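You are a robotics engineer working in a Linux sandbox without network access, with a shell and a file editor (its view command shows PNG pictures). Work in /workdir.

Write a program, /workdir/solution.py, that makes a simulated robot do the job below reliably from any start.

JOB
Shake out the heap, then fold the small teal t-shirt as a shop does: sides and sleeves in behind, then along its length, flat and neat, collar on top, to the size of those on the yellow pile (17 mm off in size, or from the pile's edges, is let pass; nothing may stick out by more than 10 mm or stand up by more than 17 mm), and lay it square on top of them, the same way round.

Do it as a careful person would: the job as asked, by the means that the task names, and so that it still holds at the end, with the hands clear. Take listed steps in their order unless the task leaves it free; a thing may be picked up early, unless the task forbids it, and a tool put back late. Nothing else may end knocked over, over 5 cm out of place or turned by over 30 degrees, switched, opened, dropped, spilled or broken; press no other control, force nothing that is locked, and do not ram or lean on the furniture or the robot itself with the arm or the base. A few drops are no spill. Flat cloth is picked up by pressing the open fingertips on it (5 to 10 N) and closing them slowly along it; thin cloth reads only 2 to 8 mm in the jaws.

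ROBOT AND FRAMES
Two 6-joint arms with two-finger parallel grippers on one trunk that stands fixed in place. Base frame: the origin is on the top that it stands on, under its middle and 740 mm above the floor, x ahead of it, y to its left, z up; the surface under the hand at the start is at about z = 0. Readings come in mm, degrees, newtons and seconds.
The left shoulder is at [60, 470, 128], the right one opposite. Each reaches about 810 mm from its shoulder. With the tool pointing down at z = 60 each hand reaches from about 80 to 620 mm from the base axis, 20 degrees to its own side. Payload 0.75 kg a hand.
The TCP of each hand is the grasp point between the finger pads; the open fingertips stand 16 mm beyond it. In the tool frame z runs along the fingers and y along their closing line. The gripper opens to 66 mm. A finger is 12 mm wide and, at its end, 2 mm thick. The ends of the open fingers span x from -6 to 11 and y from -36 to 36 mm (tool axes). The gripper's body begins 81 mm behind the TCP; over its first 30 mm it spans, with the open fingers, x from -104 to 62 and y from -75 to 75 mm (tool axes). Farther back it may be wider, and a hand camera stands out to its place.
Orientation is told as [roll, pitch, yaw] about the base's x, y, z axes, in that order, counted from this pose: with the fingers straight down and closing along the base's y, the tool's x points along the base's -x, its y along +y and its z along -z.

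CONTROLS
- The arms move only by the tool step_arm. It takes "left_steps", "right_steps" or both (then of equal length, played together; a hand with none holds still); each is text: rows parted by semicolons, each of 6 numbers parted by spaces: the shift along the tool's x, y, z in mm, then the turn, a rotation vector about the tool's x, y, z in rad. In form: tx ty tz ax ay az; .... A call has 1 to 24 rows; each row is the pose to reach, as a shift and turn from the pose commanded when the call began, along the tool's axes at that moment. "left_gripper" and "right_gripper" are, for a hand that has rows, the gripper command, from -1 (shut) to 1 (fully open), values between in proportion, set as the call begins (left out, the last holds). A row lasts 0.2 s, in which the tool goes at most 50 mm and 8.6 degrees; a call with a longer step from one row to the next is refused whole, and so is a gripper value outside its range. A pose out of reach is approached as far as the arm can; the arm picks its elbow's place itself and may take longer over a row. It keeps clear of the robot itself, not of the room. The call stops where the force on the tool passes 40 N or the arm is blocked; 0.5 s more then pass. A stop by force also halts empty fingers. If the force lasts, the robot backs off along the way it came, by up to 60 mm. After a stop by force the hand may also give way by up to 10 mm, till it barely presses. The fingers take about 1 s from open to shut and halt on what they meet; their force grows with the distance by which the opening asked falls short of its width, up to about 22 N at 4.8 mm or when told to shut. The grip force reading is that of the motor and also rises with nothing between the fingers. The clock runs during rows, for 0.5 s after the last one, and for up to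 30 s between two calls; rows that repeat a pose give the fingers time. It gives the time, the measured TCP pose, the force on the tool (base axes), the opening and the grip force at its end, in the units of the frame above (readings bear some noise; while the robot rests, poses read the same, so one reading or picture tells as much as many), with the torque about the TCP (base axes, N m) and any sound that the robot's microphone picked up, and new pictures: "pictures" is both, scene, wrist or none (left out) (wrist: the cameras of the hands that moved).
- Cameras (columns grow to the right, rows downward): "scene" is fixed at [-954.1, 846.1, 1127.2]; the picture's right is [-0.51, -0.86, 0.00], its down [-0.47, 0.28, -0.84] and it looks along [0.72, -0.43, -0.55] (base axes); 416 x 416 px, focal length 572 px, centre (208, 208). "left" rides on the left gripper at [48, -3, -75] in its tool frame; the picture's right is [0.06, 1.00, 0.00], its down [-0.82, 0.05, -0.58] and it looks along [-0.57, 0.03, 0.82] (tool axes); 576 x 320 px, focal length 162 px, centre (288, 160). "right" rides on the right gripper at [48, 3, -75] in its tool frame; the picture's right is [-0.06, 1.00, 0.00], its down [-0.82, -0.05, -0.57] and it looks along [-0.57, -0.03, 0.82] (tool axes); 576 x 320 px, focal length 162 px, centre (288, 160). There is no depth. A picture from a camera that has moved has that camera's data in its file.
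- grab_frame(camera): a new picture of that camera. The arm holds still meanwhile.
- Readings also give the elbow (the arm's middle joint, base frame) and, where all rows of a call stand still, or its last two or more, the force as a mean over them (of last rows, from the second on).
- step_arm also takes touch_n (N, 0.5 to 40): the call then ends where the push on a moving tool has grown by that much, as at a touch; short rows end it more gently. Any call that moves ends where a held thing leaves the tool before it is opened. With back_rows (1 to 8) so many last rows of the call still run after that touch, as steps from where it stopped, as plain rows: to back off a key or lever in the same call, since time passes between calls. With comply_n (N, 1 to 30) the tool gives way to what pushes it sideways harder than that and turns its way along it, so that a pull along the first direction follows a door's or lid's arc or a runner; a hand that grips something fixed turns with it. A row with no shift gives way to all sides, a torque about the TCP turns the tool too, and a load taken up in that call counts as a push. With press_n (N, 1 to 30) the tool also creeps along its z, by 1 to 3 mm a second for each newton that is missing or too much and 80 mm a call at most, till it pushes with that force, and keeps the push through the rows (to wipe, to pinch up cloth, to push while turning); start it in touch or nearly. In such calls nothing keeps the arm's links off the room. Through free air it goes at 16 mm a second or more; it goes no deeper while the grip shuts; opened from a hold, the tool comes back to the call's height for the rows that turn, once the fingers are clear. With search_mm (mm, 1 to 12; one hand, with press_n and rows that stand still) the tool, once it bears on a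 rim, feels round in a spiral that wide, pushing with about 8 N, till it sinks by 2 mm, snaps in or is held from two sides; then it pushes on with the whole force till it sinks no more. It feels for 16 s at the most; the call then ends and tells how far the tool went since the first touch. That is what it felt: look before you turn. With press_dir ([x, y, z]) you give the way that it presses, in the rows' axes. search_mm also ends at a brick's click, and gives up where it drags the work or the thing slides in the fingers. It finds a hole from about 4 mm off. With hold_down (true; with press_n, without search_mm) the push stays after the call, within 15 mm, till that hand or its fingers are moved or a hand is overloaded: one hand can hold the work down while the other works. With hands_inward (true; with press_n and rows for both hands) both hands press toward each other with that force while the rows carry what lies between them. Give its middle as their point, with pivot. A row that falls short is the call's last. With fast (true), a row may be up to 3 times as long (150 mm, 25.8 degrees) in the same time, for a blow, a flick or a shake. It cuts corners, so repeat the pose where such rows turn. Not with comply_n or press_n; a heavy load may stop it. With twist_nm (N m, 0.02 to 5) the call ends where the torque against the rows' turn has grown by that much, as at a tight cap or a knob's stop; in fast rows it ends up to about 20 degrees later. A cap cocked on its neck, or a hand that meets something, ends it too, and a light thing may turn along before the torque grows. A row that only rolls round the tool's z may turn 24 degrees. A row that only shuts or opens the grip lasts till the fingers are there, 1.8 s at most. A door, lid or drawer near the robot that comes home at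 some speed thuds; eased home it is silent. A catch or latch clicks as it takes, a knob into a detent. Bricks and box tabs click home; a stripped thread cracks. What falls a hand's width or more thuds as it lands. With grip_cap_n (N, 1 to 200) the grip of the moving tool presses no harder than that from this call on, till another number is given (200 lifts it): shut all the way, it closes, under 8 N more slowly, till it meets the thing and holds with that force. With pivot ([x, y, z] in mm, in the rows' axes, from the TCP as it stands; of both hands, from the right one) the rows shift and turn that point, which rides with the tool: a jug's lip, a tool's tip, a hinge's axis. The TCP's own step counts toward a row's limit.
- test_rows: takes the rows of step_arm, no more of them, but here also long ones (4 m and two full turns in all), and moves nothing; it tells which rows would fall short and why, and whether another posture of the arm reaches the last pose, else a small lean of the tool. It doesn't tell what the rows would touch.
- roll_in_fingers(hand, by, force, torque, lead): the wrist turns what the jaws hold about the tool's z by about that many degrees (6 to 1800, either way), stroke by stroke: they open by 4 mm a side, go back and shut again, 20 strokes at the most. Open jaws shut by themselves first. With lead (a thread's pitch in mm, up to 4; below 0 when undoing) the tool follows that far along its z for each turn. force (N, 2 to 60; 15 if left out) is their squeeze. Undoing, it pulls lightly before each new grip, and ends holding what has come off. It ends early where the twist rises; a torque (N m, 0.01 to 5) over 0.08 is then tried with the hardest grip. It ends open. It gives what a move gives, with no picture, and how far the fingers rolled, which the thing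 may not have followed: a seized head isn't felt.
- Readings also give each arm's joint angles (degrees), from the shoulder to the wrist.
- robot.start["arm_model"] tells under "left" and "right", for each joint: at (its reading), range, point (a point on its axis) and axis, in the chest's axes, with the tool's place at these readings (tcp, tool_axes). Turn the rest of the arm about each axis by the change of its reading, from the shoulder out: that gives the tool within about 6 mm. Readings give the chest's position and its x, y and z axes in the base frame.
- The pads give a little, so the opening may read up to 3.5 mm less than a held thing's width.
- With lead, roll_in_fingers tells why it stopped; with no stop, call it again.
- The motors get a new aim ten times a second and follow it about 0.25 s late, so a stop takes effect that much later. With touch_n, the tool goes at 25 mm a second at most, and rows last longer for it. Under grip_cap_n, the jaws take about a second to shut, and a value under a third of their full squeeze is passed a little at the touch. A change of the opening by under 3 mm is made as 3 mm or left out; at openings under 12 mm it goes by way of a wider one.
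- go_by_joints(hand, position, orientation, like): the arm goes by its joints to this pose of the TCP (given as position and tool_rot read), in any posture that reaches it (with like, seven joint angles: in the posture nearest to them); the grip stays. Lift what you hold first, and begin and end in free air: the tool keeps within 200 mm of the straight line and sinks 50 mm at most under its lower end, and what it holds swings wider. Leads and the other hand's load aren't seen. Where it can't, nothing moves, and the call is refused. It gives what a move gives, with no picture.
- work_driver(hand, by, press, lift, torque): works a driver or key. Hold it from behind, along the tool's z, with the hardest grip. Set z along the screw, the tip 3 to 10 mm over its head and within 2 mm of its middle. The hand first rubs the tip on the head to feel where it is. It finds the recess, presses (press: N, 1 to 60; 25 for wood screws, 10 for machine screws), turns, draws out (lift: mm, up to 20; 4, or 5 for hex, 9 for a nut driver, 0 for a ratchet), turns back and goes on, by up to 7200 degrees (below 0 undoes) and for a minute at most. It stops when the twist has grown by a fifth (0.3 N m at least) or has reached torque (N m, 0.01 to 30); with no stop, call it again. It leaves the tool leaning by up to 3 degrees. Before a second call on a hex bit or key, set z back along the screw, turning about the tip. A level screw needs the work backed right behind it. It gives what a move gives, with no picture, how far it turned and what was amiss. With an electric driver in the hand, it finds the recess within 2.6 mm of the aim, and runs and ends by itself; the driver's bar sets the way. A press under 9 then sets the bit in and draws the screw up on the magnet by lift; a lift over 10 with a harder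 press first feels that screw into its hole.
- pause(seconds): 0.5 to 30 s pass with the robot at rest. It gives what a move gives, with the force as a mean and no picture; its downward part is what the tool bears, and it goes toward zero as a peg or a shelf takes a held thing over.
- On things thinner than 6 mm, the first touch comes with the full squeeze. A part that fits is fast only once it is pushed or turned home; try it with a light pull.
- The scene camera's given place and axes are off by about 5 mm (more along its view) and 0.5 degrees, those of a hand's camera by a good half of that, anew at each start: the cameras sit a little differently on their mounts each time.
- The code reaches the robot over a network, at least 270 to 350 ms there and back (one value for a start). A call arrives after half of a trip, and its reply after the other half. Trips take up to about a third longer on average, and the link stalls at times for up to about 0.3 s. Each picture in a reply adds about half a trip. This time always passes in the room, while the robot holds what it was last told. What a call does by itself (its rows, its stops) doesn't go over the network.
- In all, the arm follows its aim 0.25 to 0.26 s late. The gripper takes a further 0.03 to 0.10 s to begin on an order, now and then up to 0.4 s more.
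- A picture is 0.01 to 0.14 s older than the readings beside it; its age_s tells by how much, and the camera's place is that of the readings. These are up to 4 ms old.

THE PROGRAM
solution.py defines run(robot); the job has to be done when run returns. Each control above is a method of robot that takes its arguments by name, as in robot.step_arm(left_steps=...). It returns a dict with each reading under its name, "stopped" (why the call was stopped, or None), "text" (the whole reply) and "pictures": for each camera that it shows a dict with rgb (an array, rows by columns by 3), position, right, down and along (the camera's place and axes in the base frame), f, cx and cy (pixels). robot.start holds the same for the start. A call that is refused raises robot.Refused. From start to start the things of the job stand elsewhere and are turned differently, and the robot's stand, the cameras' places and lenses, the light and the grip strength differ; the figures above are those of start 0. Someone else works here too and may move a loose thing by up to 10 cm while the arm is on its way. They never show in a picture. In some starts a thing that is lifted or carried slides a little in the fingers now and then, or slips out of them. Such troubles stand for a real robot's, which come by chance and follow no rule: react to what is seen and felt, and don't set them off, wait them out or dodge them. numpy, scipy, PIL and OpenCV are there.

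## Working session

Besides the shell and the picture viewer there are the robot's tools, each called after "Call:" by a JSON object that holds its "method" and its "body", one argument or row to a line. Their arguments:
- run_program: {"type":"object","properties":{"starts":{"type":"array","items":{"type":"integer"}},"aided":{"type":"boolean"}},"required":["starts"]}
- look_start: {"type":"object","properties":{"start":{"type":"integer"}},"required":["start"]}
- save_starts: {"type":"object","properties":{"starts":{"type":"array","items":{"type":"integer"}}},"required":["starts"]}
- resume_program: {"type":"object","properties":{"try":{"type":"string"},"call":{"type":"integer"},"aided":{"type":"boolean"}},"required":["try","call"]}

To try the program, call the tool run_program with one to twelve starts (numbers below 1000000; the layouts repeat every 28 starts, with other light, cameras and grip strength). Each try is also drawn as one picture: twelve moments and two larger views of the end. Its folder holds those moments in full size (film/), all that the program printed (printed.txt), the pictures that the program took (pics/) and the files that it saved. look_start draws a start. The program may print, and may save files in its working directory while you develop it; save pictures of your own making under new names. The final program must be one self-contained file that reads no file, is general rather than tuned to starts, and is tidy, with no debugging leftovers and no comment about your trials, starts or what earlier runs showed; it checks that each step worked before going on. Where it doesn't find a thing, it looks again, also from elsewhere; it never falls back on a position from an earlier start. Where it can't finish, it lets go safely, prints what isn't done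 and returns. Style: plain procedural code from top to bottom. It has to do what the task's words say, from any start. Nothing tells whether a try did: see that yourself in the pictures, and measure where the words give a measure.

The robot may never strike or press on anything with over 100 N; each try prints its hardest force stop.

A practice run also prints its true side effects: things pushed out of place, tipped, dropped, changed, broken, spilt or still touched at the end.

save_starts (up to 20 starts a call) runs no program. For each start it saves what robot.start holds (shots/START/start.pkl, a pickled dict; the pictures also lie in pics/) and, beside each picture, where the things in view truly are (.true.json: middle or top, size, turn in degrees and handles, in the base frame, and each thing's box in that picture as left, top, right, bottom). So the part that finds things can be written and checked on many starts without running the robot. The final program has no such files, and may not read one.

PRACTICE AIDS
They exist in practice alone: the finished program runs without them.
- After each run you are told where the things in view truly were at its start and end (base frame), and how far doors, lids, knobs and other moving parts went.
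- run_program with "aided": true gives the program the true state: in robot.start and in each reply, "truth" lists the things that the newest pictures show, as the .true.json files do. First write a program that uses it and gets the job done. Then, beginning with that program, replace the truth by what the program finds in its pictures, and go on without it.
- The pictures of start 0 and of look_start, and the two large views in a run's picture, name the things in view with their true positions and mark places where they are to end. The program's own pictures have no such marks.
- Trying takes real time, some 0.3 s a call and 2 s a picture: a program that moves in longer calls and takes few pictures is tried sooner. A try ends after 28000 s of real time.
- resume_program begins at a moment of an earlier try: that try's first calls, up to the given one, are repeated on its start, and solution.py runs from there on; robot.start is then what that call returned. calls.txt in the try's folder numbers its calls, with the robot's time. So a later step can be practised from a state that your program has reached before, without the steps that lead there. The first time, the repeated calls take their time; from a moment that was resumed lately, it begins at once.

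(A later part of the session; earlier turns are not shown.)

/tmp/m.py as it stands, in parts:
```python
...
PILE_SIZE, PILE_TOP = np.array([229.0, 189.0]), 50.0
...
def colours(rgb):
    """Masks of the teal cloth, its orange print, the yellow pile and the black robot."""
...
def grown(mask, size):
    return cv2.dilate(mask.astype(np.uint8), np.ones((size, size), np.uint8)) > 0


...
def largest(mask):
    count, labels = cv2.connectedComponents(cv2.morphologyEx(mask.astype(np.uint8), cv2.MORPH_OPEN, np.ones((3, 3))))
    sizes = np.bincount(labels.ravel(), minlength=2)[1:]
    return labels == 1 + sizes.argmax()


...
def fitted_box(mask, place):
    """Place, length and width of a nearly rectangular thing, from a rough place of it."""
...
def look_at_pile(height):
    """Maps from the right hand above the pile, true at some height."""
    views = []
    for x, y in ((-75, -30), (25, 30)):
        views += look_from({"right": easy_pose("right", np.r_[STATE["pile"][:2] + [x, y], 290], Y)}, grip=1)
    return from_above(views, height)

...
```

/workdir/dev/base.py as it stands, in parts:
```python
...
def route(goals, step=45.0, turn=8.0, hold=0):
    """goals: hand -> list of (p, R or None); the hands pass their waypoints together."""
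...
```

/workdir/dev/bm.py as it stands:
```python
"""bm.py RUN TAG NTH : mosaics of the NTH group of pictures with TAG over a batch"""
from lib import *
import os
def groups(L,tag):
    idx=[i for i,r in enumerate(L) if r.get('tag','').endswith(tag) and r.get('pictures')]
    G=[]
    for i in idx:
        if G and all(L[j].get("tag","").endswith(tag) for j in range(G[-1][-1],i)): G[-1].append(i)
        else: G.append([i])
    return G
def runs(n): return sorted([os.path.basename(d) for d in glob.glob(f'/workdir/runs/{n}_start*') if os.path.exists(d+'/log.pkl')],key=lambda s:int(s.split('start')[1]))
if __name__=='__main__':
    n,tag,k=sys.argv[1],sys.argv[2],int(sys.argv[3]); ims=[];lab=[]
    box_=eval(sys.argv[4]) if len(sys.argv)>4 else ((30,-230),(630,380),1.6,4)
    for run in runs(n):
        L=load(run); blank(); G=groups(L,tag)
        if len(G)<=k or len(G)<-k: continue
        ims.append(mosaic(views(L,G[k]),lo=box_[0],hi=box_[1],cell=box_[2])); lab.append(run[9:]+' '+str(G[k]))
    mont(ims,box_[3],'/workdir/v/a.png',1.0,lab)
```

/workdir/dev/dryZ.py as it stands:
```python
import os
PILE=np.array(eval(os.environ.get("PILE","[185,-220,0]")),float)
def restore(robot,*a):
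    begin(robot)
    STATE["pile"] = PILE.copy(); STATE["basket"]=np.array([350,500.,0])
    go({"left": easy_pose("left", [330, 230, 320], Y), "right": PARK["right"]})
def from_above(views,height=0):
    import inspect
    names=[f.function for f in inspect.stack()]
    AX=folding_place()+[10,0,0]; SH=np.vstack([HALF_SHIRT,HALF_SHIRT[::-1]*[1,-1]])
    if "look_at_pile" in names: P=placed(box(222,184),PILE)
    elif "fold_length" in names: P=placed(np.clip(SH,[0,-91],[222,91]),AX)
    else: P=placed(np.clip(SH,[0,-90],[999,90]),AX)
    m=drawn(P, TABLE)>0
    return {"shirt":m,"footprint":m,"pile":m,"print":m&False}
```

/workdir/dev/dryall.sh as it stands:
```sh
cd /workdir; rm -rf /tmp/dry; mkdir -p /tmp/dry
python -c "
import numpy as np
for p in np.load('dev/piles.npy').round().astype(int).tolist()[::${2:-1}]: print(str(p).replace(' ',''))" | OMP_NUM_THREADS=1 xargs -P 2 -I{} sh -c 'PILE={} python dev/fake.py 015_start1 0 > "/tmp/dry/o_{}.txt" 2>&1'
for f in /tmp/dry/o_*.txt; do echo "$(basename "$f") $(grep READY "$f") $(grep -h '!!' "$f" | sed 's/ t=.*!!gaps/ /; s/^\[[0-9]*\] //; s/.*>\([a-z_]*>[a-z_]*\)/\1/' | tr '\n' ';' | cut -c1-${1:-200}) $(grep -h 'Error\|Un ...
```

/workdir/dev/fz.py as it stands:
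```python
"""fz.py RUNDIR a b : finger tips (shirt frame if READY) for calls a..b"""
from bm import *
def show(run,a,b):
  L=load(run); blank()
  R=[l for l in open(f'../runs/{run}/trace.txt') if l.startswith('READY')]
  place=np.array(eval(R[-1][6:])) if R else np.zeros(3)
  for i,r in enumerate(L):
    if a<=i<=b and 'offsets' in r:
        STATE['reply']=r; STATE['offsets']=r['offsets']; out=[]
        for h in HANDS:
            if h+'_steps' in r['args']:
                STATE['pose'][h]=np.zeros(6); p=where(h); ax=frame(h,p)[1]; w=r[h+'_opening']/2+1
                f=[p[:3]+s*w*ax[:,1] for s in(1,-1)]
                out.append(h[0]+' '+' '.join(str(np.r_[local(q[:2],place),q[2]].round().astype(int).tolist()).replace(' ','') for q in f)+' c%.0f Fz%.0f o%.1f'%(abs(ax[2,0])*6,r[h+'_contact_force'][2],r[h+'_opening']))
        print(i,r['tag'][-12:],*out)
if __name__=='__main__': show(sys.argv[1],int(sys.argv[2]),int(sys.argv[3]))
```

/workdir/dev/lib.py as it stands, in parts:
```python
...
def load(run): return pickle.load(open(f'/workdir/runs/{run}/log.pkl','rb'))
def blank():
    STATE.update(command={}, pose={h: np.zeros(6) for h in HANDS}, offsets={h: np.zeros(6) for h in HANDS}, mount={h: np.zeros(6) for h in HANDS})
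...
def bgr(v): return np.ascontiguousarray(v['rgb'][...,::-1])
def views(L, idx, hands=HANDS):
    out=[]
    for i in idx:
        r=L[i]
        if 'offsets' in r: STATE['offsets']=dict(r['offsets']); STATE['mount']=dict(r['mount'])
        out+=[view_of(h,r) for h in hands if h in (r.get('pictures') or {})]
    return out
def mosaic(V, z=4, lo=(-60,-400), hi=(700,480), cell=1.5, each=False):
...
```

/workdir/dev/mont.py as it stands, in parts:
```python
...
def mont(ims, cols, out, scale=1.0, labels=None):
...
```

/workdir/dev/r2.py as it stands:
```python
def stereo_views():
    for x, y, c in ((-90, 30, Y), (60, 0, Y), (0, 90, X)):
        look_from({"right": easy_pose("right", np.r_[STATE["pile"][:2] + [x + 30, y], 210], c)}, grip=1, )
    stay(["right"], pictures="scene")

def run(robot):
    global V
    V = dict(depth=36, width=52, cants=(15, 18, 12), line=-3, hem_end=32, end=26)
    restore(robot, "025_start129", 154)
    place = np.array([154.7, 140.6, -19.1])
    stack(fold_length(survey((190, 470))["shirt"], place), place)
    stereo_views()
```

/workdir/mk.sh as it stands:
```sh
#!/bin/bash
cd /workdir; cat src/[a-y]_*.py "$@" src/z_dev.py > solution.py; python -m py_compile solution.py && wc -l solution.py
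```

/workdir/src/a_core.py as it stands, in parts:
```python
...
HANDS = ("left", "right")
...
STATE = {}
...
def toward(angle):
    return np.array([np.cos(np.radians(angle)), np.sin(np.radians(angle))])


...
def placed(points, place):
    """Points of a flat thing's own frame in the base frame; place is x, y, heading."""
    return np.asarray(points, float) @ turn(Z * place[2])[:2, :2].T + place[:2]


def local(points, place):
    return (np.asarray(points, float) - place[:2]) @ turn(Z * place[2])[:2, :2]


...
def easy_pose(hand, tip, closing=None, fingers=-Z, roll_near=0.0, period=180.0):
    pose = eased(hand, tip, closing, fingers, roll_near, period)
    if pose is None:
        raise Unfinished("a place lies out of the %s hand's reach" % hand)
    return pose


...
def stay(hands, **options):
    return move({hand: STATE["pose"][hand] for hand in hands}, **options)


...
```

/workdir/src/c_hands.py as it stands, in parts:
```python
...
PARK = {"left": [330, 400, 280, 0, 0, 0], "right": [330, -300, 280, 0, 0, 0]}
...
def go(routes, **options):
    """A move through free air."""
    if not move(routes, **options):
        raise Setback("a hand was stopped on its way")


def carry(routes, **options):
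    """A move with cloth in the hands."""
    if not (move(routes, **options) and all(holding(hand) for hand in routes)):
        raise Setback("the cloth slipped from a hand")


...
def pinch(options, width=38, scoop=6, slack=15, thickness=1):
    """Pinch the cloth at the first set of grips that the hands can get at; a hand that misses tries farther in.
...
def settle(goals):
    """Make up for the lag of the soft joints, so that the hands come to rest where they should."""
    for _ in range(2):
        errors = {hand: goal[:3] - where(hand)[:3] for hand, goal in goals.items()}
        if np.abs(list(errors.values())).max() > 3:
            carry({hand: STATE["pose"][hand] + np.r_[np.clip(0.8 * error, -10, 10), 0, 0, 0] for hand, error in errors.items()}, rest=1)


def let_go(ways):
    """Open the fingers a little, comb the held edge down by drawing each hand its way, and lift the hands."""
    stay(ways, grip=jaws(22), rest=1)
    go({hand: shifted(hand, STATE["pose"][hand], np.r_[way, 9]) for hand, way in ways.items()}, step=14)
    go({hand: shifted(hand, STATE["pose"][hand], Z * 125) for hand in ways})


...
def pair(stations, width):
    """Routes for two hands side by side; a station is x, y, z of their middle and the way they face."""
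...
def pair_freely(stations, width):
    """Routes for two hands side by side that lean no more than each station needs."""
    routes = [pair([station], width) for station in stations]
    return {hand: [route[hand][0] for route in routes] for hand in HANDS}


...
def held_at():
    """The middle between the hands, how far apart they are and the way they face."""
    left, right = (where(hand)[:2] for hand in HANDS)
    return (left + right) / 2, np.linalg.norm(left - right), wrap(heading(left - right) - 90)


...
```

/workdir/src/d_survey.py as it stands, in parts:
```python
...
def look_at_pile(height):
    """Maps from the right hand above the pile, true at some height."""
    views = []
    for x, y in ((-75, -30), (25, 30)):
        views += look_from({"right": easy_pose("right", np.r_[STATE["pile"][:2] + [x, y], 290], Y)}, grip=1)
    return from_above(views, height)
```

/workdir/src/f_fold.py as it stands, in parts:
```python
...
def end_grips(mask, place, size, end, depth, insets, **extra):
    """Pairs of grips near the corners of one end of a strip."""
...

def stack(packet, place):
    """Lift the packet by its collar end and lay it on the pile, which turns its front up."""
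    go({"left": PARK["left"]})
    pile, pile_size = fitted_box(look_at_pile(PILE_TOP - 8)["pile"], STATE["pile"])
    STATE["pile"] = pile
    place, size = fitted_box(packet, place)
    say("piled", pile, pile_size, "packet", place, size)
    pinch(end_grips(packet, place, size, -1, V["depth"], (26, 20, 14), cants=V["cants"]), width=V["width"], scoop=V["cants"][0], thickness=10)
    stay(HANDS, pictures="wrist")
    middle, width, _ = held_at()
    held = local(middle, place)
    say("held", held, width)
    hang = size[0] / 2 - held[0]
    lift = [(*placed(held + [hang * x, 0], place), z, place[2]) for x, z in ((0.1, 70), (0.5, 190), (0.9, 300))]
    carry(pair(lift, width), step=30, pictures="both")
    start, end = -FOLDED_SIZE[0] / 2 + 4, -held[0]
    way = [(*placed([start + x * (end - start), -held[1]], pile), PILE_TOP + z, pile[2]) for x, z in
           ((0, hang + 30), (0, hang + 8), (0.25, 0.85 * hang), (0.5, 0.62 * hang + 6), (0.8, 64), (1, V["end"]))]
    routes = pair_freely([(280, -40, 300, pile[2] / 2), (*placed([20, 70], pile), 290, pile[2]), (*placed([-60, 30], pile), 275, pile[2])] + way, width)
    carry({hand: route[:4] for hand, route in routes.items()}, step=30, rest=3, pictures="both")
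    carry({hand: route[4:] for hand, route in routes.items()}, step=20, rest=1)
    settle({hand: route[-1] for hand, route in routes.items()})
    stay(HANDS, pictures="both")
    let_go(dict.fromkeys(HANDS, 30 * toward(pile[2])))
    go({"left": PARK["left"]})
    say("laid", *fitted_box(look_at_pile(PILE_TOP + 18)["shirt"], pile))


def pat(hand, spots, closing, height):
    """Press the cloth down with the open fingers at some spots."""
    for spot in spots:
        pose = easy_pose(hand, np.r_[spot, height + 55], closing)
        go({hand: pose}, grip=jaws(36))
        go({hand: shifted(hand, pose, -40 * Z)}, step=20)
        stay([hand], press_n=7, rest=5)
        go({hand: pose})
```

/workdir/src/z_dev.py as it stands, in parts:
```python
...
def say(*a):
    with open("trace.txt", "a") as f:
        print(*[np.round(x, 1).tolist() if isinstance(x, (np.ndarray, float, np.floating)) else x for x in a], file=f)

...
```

```bash
cd /workdir/dev; grep -v "^  File\|^    [a-z~^]" ../runs/028_start129/trace.txt | cut -c1-180 | head -40; python - <<'E'
from bm import *
ims=[];lab=[]
for run,idx,z in (('025_start129',[168,169],14),('028_start129',None,14)):
    L=load(run); blank(); idx=idx or groups(L,'survey')[-1]; V=views(L,idx)
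    ims.append(mosaic(V,z,(100,-30),(420,270),0.7)); lab.append(run+str(idx))
mont(ims,4,'/workdir/v/a.png',1.0,lab)
E
```

```text
[1] survey t=399.8 real=1457 l:[190, 221, 293, 0, 0, -62] F[1, 0, -2] o66.0 g0 r:[191, -35, 288, 5, 0, 73] F[3, 11, 7] o66.0 g0 
      T [[583, 60, 15], [536, -41, 19], [265, 156, 13], [265, 84, 29]] neck [169.0, 135.0, 2.0] top 30.0 open 0.6
[2] survey t=403.0 real=1460 l:[468, 222, 293, 12, 0, -31] F[-8, 5, -6] o66.0 g0 r:[468, -40, 291, 39, 0, 40] F[-7, -6, -4] o66.0 g0 
      T [[583, 60, 15], [536, -41, 19], [265, 156, 13], [265, 84, 29]] neck [169.0, 135.0, 2.0] top 30.0 open 0.6
strip [367.5, 75.2, -20.7] [428.2, 200.5]
[3] fold_length>pinch t=407.6 real=1464 l:[572, 73, 121, 33, -25, 47] F[-10, 6, -1] o42.0 g0 r:[524, -78, 123, 22, 14, -25] F[-9, -7, -3] o42.0 g0 
[4] fold_length>pinch>nip t=409.7 real=1467 l:[586, 70, 25, 30, -25, 48] F[-10, 5, 1] o42.0 g0 r:[538, -80, 24, 15, 15, -27] F[-10, -6, -1] o42.0 g0 
[5] fold_length>pinch>nip t=411.3 real=1475 l:[592, 68, 13, 29, -25, 48] F[-12, 6, 4] o42.1 g0 r:[541, -80, 9, 13, 15, -28] F[-12, -9, 3] o41.8 g0 
[6] fold_length>pinch>nip t=412.9 real=1482 l:[592, 69, 12, 29, -25, 48] F[10, -5, 9] o41.8 g0 r:[541, -80, 9, 13, 15, -28] F[-10, -7, 9] o41.5 g0 
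[7] fold_length>pinch>nip t=414.4 real=1490 l:[586, 72, 12, 29, -25, 48] F[-6, 4, 7] o41.6 g0 r:[541, -80, 9, 14, 14, -28] F[2, 2, 8] o41.8 g0 
[8] fold_length>pinch>nip t=415.9 real=1496 l:[586, 71, 12, 29, -25, 48] F[-8, 6, 8] o41.9 g0 r:[541, -80, 9, 15, 14, -29] F[15, 9, 8] o42.6 g2 
[9] fold_length>pinch>nip t=417.4 real=1503 l:[586, 71, 12, 29, -25, 48] F[-9, 6, 8] o41.9 g0 r:[537, -81, 9, 15, 14, -29] F[11, 4, 8] o42.7 g2 
[10] fold_length>pinch>nip t=419.6 real=1512 l:[568, 70, 10, 30, -25, 49] F[8, -4, 8] o2.3 g32 r:[511, -69, 9, 14, 14, -28] F[10, 5, 10] o2.9 g33 
hem held [187.8, -9.1] 150.5 -1.6 end [-200.8, -9.2]
[11] fold_length t=425.8 real=1544 l:[200, 208, 29, 11, -12, 46] F[1, -1, 3] o2.3 g31 r:[153, 69, 31, 24, -4, 9] F[2, 0, 2] o2.8 g33 
[12] fold_length>settle t=427.1 real=1552 l:[199, 208, 29, 11, -12, 46] F[0, 0, 0] o2.3 g32 r:[153, 67, 29, 24, -4, 9] F[0, 3, 2] o2.8 g33 
[13] fold_length>settle t=428.5 real=1560 l:[200, 210, 28, 11, -11, 46] F[1, -1, -3] o2.3 g31 r:[153, 66, 28, 24, -4, 9] F[0, 3, 0] o2.8 g33 
[14] fold_length>let_go t=430.2 real=1570 l:[199, 211, 29, 11, -12, 46] F[0, 0, -2] o22.3 g0 r:[152, 66, 28, 24, -4, 8] F[0, 3, 0] o21.8 g0 
[15] fold_length>let_go t=431.5 real=1577 l:[178, 217, 38, 12, -11, 43] F[4, -5, -2] o22.3 g0 r:[126, 71, 35, 23, -5, 11] F[0, -6, -1] o21.8 g0 
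[16] fold_length>let_go t=433.0 real=1583 l:[176, 220, 160, 11, -11, 43] F[1, -1, -4] o22.3 g0 r:[129, 74, 147, 22, -5, 11] F[0, 2, -4] o21.8 g0 
[17] fold_length>survey t=437.5 real=1587 l:[136, 222, 292, 0, 0, -73] F[-2, 4, -4] o66.0 g0 r:[138, -40, 288, 2, 0, 80] F[-2, -3, -5] o66.0 g0 
      T [[180, 223, 7], [140, 81, 5], [265, 156, 11], [258, 86, 22]] neck [169.0, 134.0, 2.0] top 40.0 open 0.3
[18] fold_length>survey t=440.1 real=1590 l:[286, 220, 293, 0, 0, -48] F[-5, 4, -4] o66.0 g0 r:[289, -43, 296, 15, 0, 61] F[-4, -8, -4] o66.0 g0 
      T [[180, 223, 7], [140, 81, 5], [265, 156, 11], [258, 86, 22]] neck [169.0, 134.0, 2.0] top 40.0 open 0.3
[19] stack t=442.6 real=1591 l:[330, 398, 270, -1, 0, -1] F[6, -1, 4] o66.0 g0 
Traceback (most recent call last):
<run_path>.Unfinished: a place lies out of the right hand's reach
```

View /workdir/v/a.png

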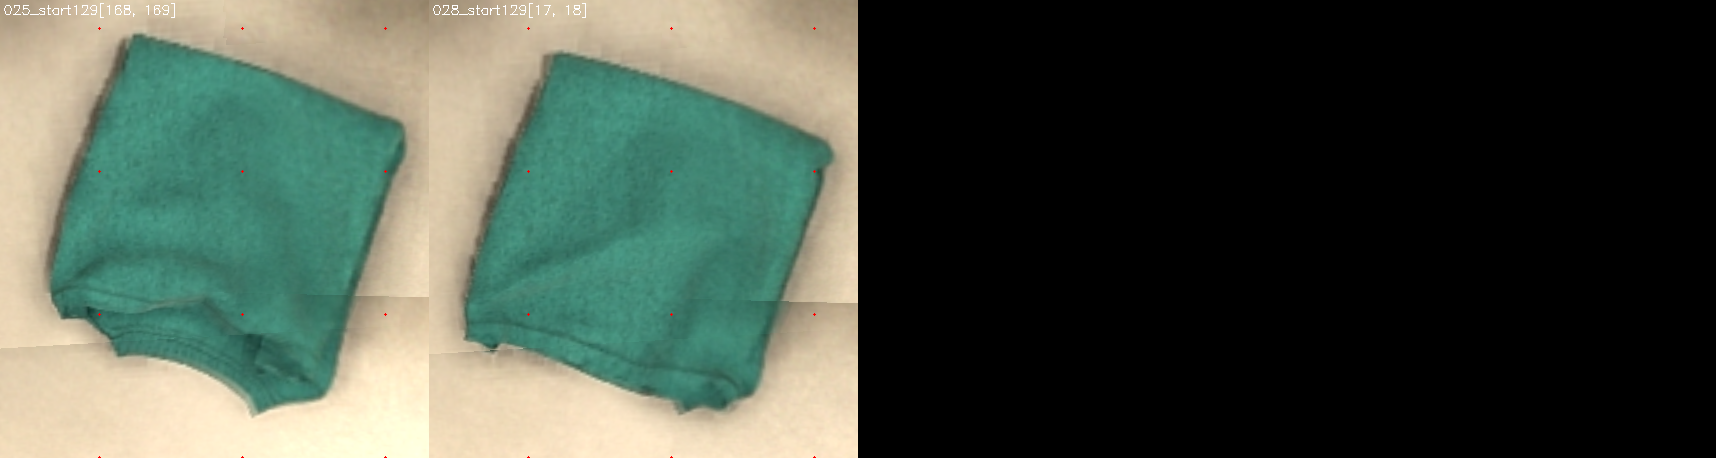

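```bash
cd /workdir && sed -i 's/for x, y in ((-75, -30), (25, 30)):/for x, y in ((-75, 25), (25, -10)):/; s/\[x, y\], 290\], Y)}, grip=1)/[x, y], 275], Y)}, grip=1)/' src/d_survey.py && sed -i 's/line=-3/line=5/' dev/r2.py && ./mk.sh dev/r2.py dev/dryZ.py && PILE=[130,-262,-12] python dev/fake.py 015_start1 0 | cut -c1-170 | grep  "look_at\|!!\|Unf\|stereo" ; ./mk.sh dev/r2.py
```

```text
1384 solution.py
[16] stack>look_at_pile t=39.8 real=2 r:[89, -210, 281, -3, 0, -67] F[0, 0, 0] o66 g0 
[17] stack>look_at_pile t=41.8 real=2 r:[55, -238, 278, -6, 0, -89] F[0, 0, 0] o66 g0 
[18] stack>look_at_pile t=47.4 real=2 r:[151, -272, 278, -10, 0, 58] F[0, 0, 0] o66 g0 
[19] stack>look_at_pile t=48.8 real=2 r:[155, -273, 278, -9, 0, 64] F[0, 0, 0] o66 g0 
[36] stack>look_at_pile t=90.6 real=9 r:[55, -238, 278, -6, 0, -89] F[0, 0, 0] o66 g0 
[37] stack>look_at_pile t=96.2 real=9 r:[151, -271, 278, -10, 0, 58] F[0, 0, 0] o66 g0 
[38] stack>look_at_pile t=97.6 real=9 r:[155, -273, 278, -9, 0, 64] F[0, 0, 0] o66 g0 
[39] dry>stereo_views t=99.4 real=9 r:[70, -233, 213, -6, 0, 88] F[0, 0, 0] o66 g0 
[40] dry>stereo_views t=101.4 real=9 r:[220, -263, 213, 0, 0, 52] F[0, 0, 0] o66 g0 
[41] dry>stereo_views t=105.2 real=9 r:[160, -173, 213, 0, 0, -19] F[0, 0, 0] o66 g0 
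[42] dry>stereo_views t=106.2 real=9 r:[160, -173, 213, 0, 0, -19] F[0, 0, 0] o66 g0 
1369 solution.py
```

Call:
{"method": "resume_program", "body": {
  "try": "025_start129",
  "call": 154,
  "aided": true
}}

```text
start 129: the program ran to its end; ended at 526 s after 47 calls; force stops 0; side effects: none; picture: runs/029_start129/film.png
truly, at the start (base frame, mm): small teal t-shirt middle [140.0, 198.0, 37.0], its own corners (two of the hem, then the upper outer ends) [[147.0, 131.0, 1.0], [138.0, 189.0, 2.0], [247.0, 232.0, 1.0], [66.0, 143.0, 1.0]], the middle of its top edge [163.0, 241.0, 7.0], 18% lying open; washing basket middle [362.0, 511.0, 45.0], turned 171.0 degrees; folded yellow t-shirt middle [138.0, -254.0, 39.0], turned -98.0 degrees; folded yellow t-shirt middle [136.0, -257.0, 18.0], turned -100.0 degrees; right ironing board middle [135.0, -251.0, 4.0], turned -99.0 degrees
truly, at the end (base frame, mm): small teal t-shirt middle [146.0, -178.0, 45.0], its own corners (two of the hem, then the upper outer ends) [[238.0, -146.0, 52.0], [199.0, -313.0, 67.0], [208.0, -136.0, 14.0], [126.0, -132.0, 27.0]], the middle of its top edge [172.0, -52.0, 2.0], 33% lying open; folded yellow t-shirt middle [138.0, -254.0, 39.0], turned -98.0 degrees; folded yellow t-shirt middle [136.0, -257.0, 18.0], turned -100.0 degrees; right ironing board middle [135.0, -251.0, 4.0], turned -99.0 degrees; washing basket middle [362.0, 511.0, 45.0], turned 171.0 degrees
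```

```bash
cd /workdir/dev; grep -v "^      T" ../runs/029_start129/trace.txt | cut -c1-170 | sed -n '/stack>pinch t/,$p' | head -32; grep "^piled\|hem held" ../runs/029_start129/trace.txt; python fz.py 029_start129 24 34
```

```text
[21] stack>pinch t=459.1 real=174 l:[224, 216, 129, 18, 2, 51] F[1, 0, 3] o51.9 g0 r:[165, 61, 123, 24, -19, 8] F[0, -7, -1] o52.0 g0 
[22] stack>pinch>nip t=461.2 real=177 l:[206, 222, 35, 18, 2, 52] F[1, 0, 3] o51.9 g0 r:[149, 76, 37, 25, -19, 8] F[0, 1, 3] o52.0 g0 
[23] stack>pinch>nip t=462.8 real=186 l:[208, 221, 11, 18, 2, 53] F[-2, 2, 10] o52.1 g1 r:[147, 77, 20, 26, -19, 7] F[-2, -9, 18] o50.6 g0 
[24] stack>pinch>nip t=464.3 real=194 l:[208, 221, 11, 17, 2, 52] F[-4, 2, 5] o52.1 g0 r:[148, 76, 20, 26, -19, 9] F[1, 10, 8] o51.8 g0 
[25] stack>pinch>nip t=465.8 real=207 l:[214, 223, 10, 17, 2, 53] F[-2, 3, 1] o51.9 g0 r:[148, 76, 20, 27, -19, 9] F[-1, 3, 6] o52.1 g0 
[26] stack>pinch>nip t=467.4 real=219 l:[215, 223, 10, 17, 2, 53] F[-6, 9, 11] o52.4 g2 r:[148, 76, 20, 27, -19, 9] F[-2, 5, 7] o52.4 g1 
[27] stack>pinch>nip t=468.9 real=229 l:[215, 223, 11, 17, 2, 53] F[-3, 5, 2] o52.0 g0 r:[148, 75, 19, 27, -18, 9] F[-4, 7, 8] o52.5 g2 
[28] stack>pinch>nip t=470.4 real=255 l:[226, 219, 7, 17, 2, 53] F[-8, 10, 10] o26.5 g2 r:[149, 72, 16, 27, -18, 9] F[-8, 7, 9] o26.1 g2 
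[29] stack>pinch>nip t=472.4 real=273 l:[240, 212, 7, 18, 2, 53] F[-4, 3, 6] o4.5 g22 r:[182, 62, 15, 26, -19, 7] F[-2, 6, 9] o3.3 g33 
[30] stack t=473.6 real=282 l:[240, 212, 7, 18, 2, 53] F[-4, 3, 7] o4.5 g21 r:[182, 61, 15, 26, -19, 8] F[-1, 4, 10] o3.3 g33 
held [-59.8, 0.5] 162.1
[31] stack t=477.7 real=312 l:[375, 163, 297, 3, -7, 65] F[-7, 6, -5] o4.4 g21 r:[326, 11, 289, 29, 4, -8] F[-4, -7, -6] o3.2 g33 
[32] stack t=485.3 real=354 l:[32, -156, 244, 39, 1, 5] F[0, 2, 1] o4.3 g21 r:[12, -316, 241, -29, 0, 23] F[0, 1, 3] o3.2 g33 
[33] stack t=490.1 real=389 l:[197, -180, 72, 29, 0, 18] F[-2, 10, 1] o4.3 g20 r:[179, -341, 68, -14, 5, -34] F[3, 3, 0] o3.1 g33 
[34] stack>settle t=491.4 real=399 l:[200, -184, 75, 29, 0, 18] F[-2, 7, 1] o4.3 g20 r:[177, -344, 71, -14, 5, -34] F[0, 2, -4] o3.1 g33 
[35] stack>settle t=492.7 real=408 l:[203, -183, 75, 29, 0, 18] F[-4, 13, 0] o4.3 g21 r:[179, -344, 76, -15, 5, -34] F[-1, -2, -3] o3.1 g33 
[36] stack t=493.9 real=418 l:[203, -183, 76, 29, 0, 18] F[-2, 12, -1] o4.3 g21 r:[179, -344, 76, -15, 5, -34] F[-1, -1, -3] o3.1 g33 
[37] stack>let_go t=495.9 real=431 l:[204, -183, 76, 30, 0, 18] F[0, -2, 3] o22.3 g0 r:[179, -344, 76, -15, 5, -34] F[-1, 0, -2] o22.1 g0 
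[38] stack>let_go t=497.5 real=440 l:[235, -187, 66, 34, -1, 20] F[4, -15, 0] o22.3 g0 r:[208, -346, 86, -15, 4, -40] F[-2, -2, -2] o22.1 g0 
[39] stack>let_go t=499.1 real=448 l:[234, -188, 186, 45, -1, 19] F[1, -2, -4] o22.3 g0 r:[208, -348, 210, -18, 4, -41] F[0, 0, -4] o22.1 g0 
[40] stack t=504.1 real=453 l:[325, 401, 275, 0, 0, 0] F[-5, 1, -4] o22.3 g0 
[41] stack>look_at_pile t=508.5 real=457 r:[55, -229, 263, -4, 0, -88] F[1, -1, -4] o65.9 g0 
[42] stack>look_at_pile t=514.6 real=461 r:[152, -263, 267, -8, 0, 58] F[-2, -4, -3] o65.9 g0 
[43] stack>look_at_pile t=516.1 real=463 r:[155, -264, 267, -9, 0, 65] F[-1, -3, -4] o65.9 g0 
laid [135.8, -215.9, -81.3] [290.4, 143.9]
[44] stereo_views t=518.3 real=465 r:[71, -225, 205, -5, 0, 87] F[-1, 0, 2] o65.9 g0 
[45] stereo_views t=520.6 real=467 r:[220, -256, 201, 0, 0, 53] F[-5, -3, -3] o65.9 g0 
[46] stereo_views t=524.8 real=472 r:[162, -166, 202, 0, 0, -18] F[-1, -3, -3] o65.9 g0 
[47] stereo_views t=526.1 real=473 r:[162, -165, 202, 0, 0, -18] F[0, -4, -2] o65.9 g0 
hem held [193.0, -9.4] 152.6 1.3 end [-186.4, -9.2]
piled [132.0, -253.8, -8.4] [207.7, 175.3] packet [267.6, 116.3, -19.6] [212.2, 216.7]
24 ck>pinch>nip l [233,212,18] [184,230,4] c1 Fz5 o52.1 r [124,88,14] [171,65,26] c3 Fz8 o51.8
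25 ck>pinch>nip l [239,214,17] [190,231,4] c1 Fz1 o51.9 r [124,87,14] [172,64,26] c3 Fz6 o52.1
26 ck>pinch>nip l [240,214,17] [190,231,3] c1 Fz11 o52.4 r [124,87,14] [172,64,25] c3 Fz7 o52.4
27 ck>pinch>nip l [240,214,18] [190,231,4] c1 Fz2 o52.0 r [124,87,14] [172,63,25] c3 Fz8 o52.5
28 ck>pinch>nip l [239,215,11] [213,224,3] c1 Fz10 o26.5 r [136,78,13] [161,66,19] c3 Fz9 o26.1
29 ck>pinch>nip l [243,212,8] [237,213,6] c1 Fz6 o4.5 r [180,63,15] [184,60,16] c3 Fz9 o3.3
30 stack l [243,211,8] [237,213,6] c1 Fz7 o4.5 r [180,62,15] [185,60,16] c3 Fz10 o3.3
31 stack l [378,162,297] [372,164,297] c1 Fz-5 o4.4 r [323,12,289] [328,10,289] c3 Fz-6 o3.2
32 stack l [35,-156,244] [29,-155,243] c4 Fz1 o4.3 r [10,-316,240] [15,-316,241] c3 Fz3 o3.2
33 stack l [200,-180,72] [194,-180,71] c3 Fz1 o4.3 r [176,-340,69] [181,-341,68] c1 Fz-0 o3.1
34 stack>settle l [203,-184,76] [197,-183,75] c3 Fz1 o4.3 r [175,-344,72] [179,-344,71] c1 Fz-4 o3.1
```

```bash
cd /workdir/dev && cat > sk.py <<'E'
"""sk.py RUNDIR: packet mosaic, scene pictures while stacking, pile views"""
from bm import *
run=sys.argv[1]; L=load(run); blank(); ims=[];lab=[]
def fit(im): 
    s=min(400/im.shape[1],380/im.shape[0]); im=cv2.resize(im,None,fx=s,fy=s,interpolation=cv2.INTER_CUBIC)
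    return cv2.copyMakeBorder(im,0,380-im.shape[0],0,400-im.shape[1],cv2.BORDER_CONSTANT)
G=[g for g in groups(L,'survey') if 'length' in L[g[0]]['tag']]
if G: ims.append(fit(mosaic(views(L,G[-1]),14,(100,-30),(420,290),0.8))); lab.append('packet')
def crop(p,R0=45):
    im=np.clip(bgr(p)*1.4,0,255).astype(np.uint8); t=grown(colours(p['rgb'])['teal'],9); r,k=np.nonzero(largest(t))
    cy,cx=(r.min()+r.max())/2,(k.min()+k.max())/2; R=max(R0,max(np.ptp(r),np.ptp(k))*0.6)
    return cv2.warpAffine(im,np.float32([[200/R,0,200-200/R*cx],[0,200/R,190-200/R*cy]]),(400,380),flags=cv2.INTER_CUBIC)
for i,r in enumerate(L):
    if i and 'scene' in (r.get('pictures') or {}): ims.append(crop(r['pictures']['scene'])); lab.append('%d'%i)
for i,r in enumerate(L):
    if r.get('tag','').endswith('stereo_views') and 'right' in (r.get('pictures') or {}): ims.append(crop(r['pictures']['right'])); lab.append('%d'%i)
mont(ims,4,'/workdir/v/a.png',1.0,lab)
E
python sk.py 029_start129
```

```text
(no output)
```

View /workdir/v/a.png

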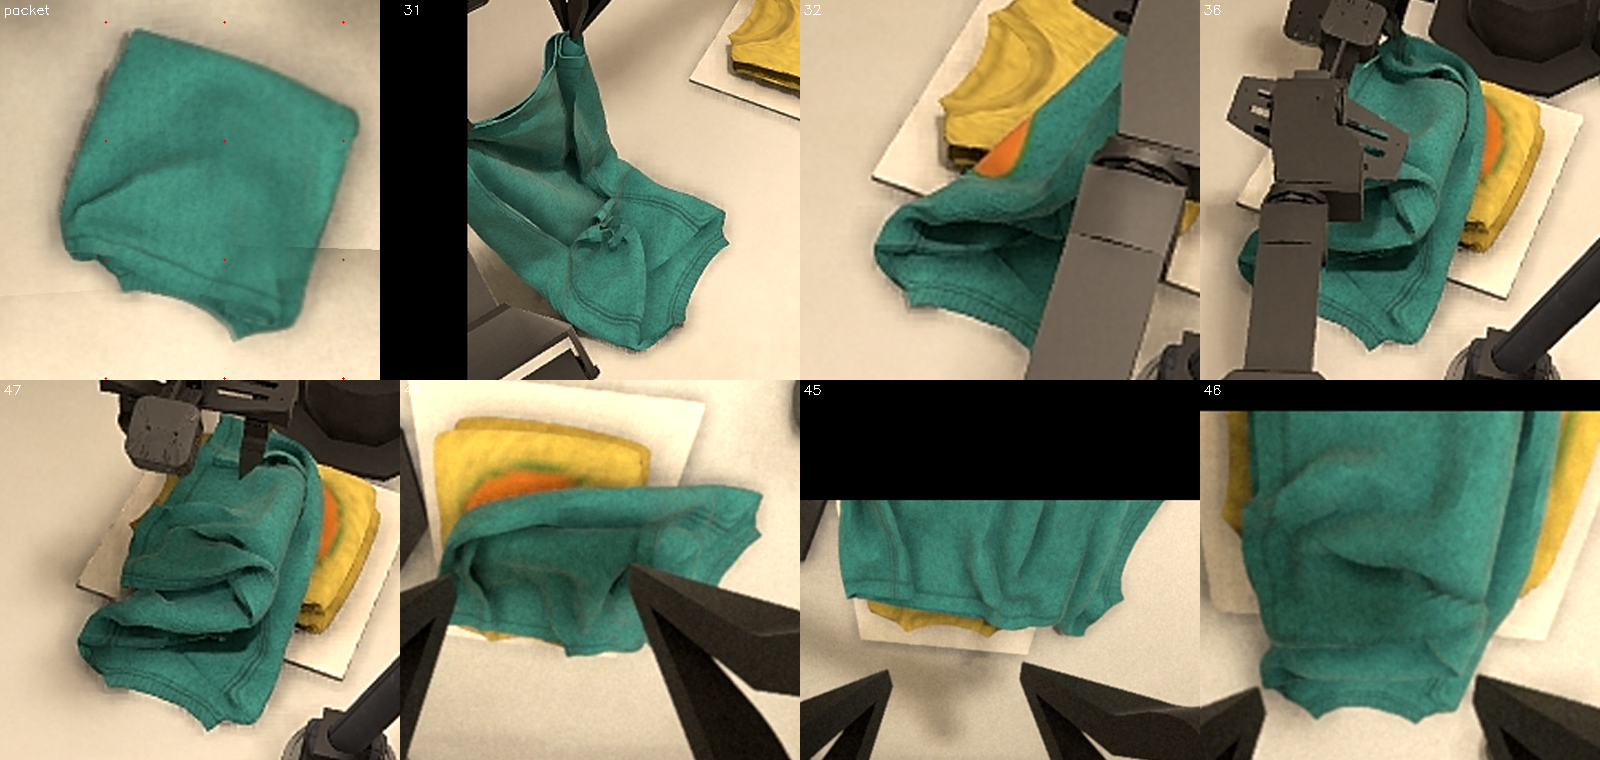

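```bash
cd /workdir
python - <<'E'
s=open('src/f_fold.py').read()
a=s.index("def stack("); b=s.index("def pat(")
open('dev/stackA.txt','w').write(s[a:b])
s=s[:a]+'''def stack(packet, place):
    """Lift the packet by its fold and draw it over the pile from the collar end, which turns its front up."""
    go({"left": PARK["left"]})
    pile, pile_size = fitted_box(look_at_pile(PILE_TOP - 8)["pile"], STATE["pile"])
    STATE["pile"] = pile
    place, size = fitted_box(packet, place)
    say("piled", pile, pile_size, "packet", place, size)
    pinch(end_grips(packet, place, size, 1, V["depth"], (24, 18), cants=V["cants"]), width=V["width"], scoop=V["cants"][0], thickness=1)
    stay(HANDS, pictures="wrist")
    middle, width, _ = held_at()
    held = local(middle, place)
    say("held", held, width)
    hang = size[0] / 2 + held[0] + 8
    lift = [(*placed(held - [hang * x, 0], place), z, place[2]) for x, z in ((0.1, 70), (0.4, 190), (0.5, hang + 80))]
    carry(pair(lift, width), step=30, pictures="both")
    way = [(*placed([hang * x - held[0], held[1]], pile), PILE_TOP + z, pile[2]) for x, z in
           ((1.1, hang + 20), (1.1, hang - 8), (0.75, 0.83 * hang), (0.5, 0.6 * hang), (0.22, 0.32 * hang), (0.1, 40), (0, V["end"]))]
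    routes = pair_freely([(*placed([hang - held[0], 110], pile), PILE_TOP + hang + 30, pile[2])] + way, width)
    carry({hand: route[:2] for hand, route in routes.items()}, step=30, rest=2, pictures="both")
    carry({hand: route[2:5] for hand, route in routes.items()}, step=25, pictures="scene")
    carry({hand: route[5:] for hand, route in routes.items()}, step=20, rest=1)
    settle({hand: route[-1] for hand, route in routes.items()})
    stay(HANDS, pictures="both")
    let_go(dict.fromkeys(HANDS, -V["comb"] * toward(pile[2])))
    go({"left": [easy_pose("left", [250, 50, 250], roll_near=STATE["pose"]["left"][5]), PARK["left"]]})
    say("laid", *fitted_box(look_at_pile(PILE_TOP + 18)["shirt"], pile))


'''+s[b:]
open('src/f_fold.py','w').write(s)
E
sed -i 's/V = dict(.*/V = dict(depth=24, width=44, cants=(10, 14, 6), line=5, hem_end=32, end=26, comb=22)/' dev/r2.py
./mk.sh dev/r2.py dev/dryZ.py && PILE=[130,-258,-10] python dev/fake.py 015_start1 0 | cut -c1-170 | grep -v nip | tail -24;  time bash dev/dryall.sh 200 2 | cut -c1-220 | grep '!!\|Unf\|Set\|Err'; ./mk.sh dev/r2.py
```

```text
1384 solution.py
[18] stack>look_at_pile t=47.4 real=2 r:[151, -268, 278, -9, 0, 58] F[0, 0, 0] o66 g0 
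[19] stack>look_at_pile t=48.8 real=3 r:[155, -269, 278, -9, 0, 64] F[0, 0, 0] o66 g0 
piled [130.0, -258.0, -9.8] [225.3, 186.8] packet [262.3, 101.0, -19.9] [217.7, 183.4]
[20] dry>stack>pinch t=52.8 real=3 l:[373, 134, 132, -1, -20, 65] F[-1, 0, 0] o44.0 g0 r:[328, 4, 133, 25, 14, -9] F[0, 0, 0] o44.0 g0 
[25] dry>stack t=60.6 real=3 l:[364, 136, 4, -1, -20, 65] F[-1, 0, 0] o3.0 g0 r:[319, 9, 4, 25, 14, -9] F[0, 0, 0] o3.0 g0 
held [83.9, -0.1] 134.7
[26] dry>stack t=63.8 real=3 l:[270, 172, 284, 14, -19, 53] F[-1, 0, 0] o3.0 g0 r:[224, 42, 284, 24, -1, 2] F[0, 0, 0] o3.0 g0 
[27] dry>stack t=67.8 real=6 l:[276, -213, 274, 63, 0, 13] F[-1, 0, 0] o3.0 g0 r:[253, -349, 274, -9, 0, -48] F[0, 0, 0] o3.0 g0 
[28] dry>stack t=70.2 real=6 l:[157, -193, 173, 41, -11, 14] F[-1, 0, 0] o3.0 g0 r:[135, -328, 173, -25, 11, -17] F[0, 0, 0] o3.0 g0 
[29] dry>stack t=73.8 real=6 l:[59, -176, 79, 48, -7, 7] F[-1, 0, 0] o3.0 g0 r:[36, -311, 79, -18, 0, 18] F[0, 0, 0] o3.0 g0 
[30] dry>stack t=74.8 real=6 l:[59, -176, 79, 48, -7, 7] F[-1, 0, 0] o3.0 g0 r:[36, -311, 79, -18, 0, 18] F[0, 0, 0] o3.0 g0 
[31] dry>stack>let_go t=76.0 real=6 l:[59, -176, 79, 48, -7, 7] F[-1, 0, 0] o22.0 g0 r:[36, -311, 79, -18, 0, 18] F[0, 0, 0] o22.0 g0 
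[32] dry>stack>let_go t=77.2 real=6 l:[37, -172, 88, 48, -6, 5] F[-1, 0, 0] o22.0 g0 r:[14, -307, 88, -18, 2, 24] F[0, 0, 0] o22.0 g0 
[33] dry>stack>let_go t=78.6 real=6 l:[37, -172, 213, 48, -6, 5] F[-1, 0, 0] o22.0 g0 r:[14, -307, 213, -24, 2, 24] F[0, 0, 0] o22.0 g0 
[34] dry>stack t=83.2 real=6 l:[330, 402, 283, 0, 0, 0] F[-1, 0, 0] o22.0 g0 
[35] stack>look_at_pile t=87.2 real=6 r:[55, -234, 278, -6, 0, -89] F[0, 0, 0] o66 g0 
[36] stack>look_at_pile t=92.8 real=6 r:[151, -268, 278, -9, 0, 58] F[0, 0, 0] o66 g0 
[37] stack>look_at_pile t=94.2 real=6 r:[155, -269, 278, -9, 0, 64] F[0, 0, 0] o66 g0 
laid [130.0, -258.0, -9.8] [225.3, 186.8]
[38] dry>stereo_views t=96.0 real=7 r:[70, -229, 213, -6, 0, 88] F[0, 0, 0] o66 g0 
[39] dry>stereo_views t=98.0 real=7 r:[220, -259, 213, 0, 0, 53] F[0, 0, 0] o66 g0 
[40] dry>stereo_views t=101.8 real=7 r:[160, -169, 213, 0, 0, -18] F[0, 0, 0] o66 g0 
[41] dry>stereo_views t=102.8 real=7 r:[160, -169, 213, 0, 0, -18] F[0, 0, 0] o66 g0 

o_[138,-239,-8].txt     !! {'arms': (array([ 253., -156.,  300.]), 14)}; 
o_[151,-212,9].txt     !! {'left reach': (array([  58., -144.,   89.]), 474, 14, np.float64(0.03))};   !! {'left reach': (array([  58., -144.,   89.]), 474, 14, np.float64(0.03))};   !! {'left reach': (array([  58., -144
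o_[161,-192,-1].txt     !! {'left reach': (array([  99., -109.,  103.]), 446, 14, np.float64(0.09))};   !! {'arms': (array([  59., -257.,  227.]), 11)}; 
o_[178,-225,4].txt     !! {'left reach': (array([  78., -150.,   94.]), 482, 16, np.float64(0.04))}; 
o_[185,-220,1].txt     !! {'left reach': (array([ 100., -140.,   89.]), 472, 15, np.float64(0.04))};   !! {'left reach': (array([ 100., -140.,   89.]), 472, 15, np.float64(0.04))};   !! {'left reach': (array([ 100., -140
o_[96,-226,-17].txt     !! {'left mast': (array([  22., -120.,   98.]), 15)};stack>let_go  25 0 68 ; 
1369 solution.py
real	0m53.621s
user	1m40.771s
sys	0m1.912s
```

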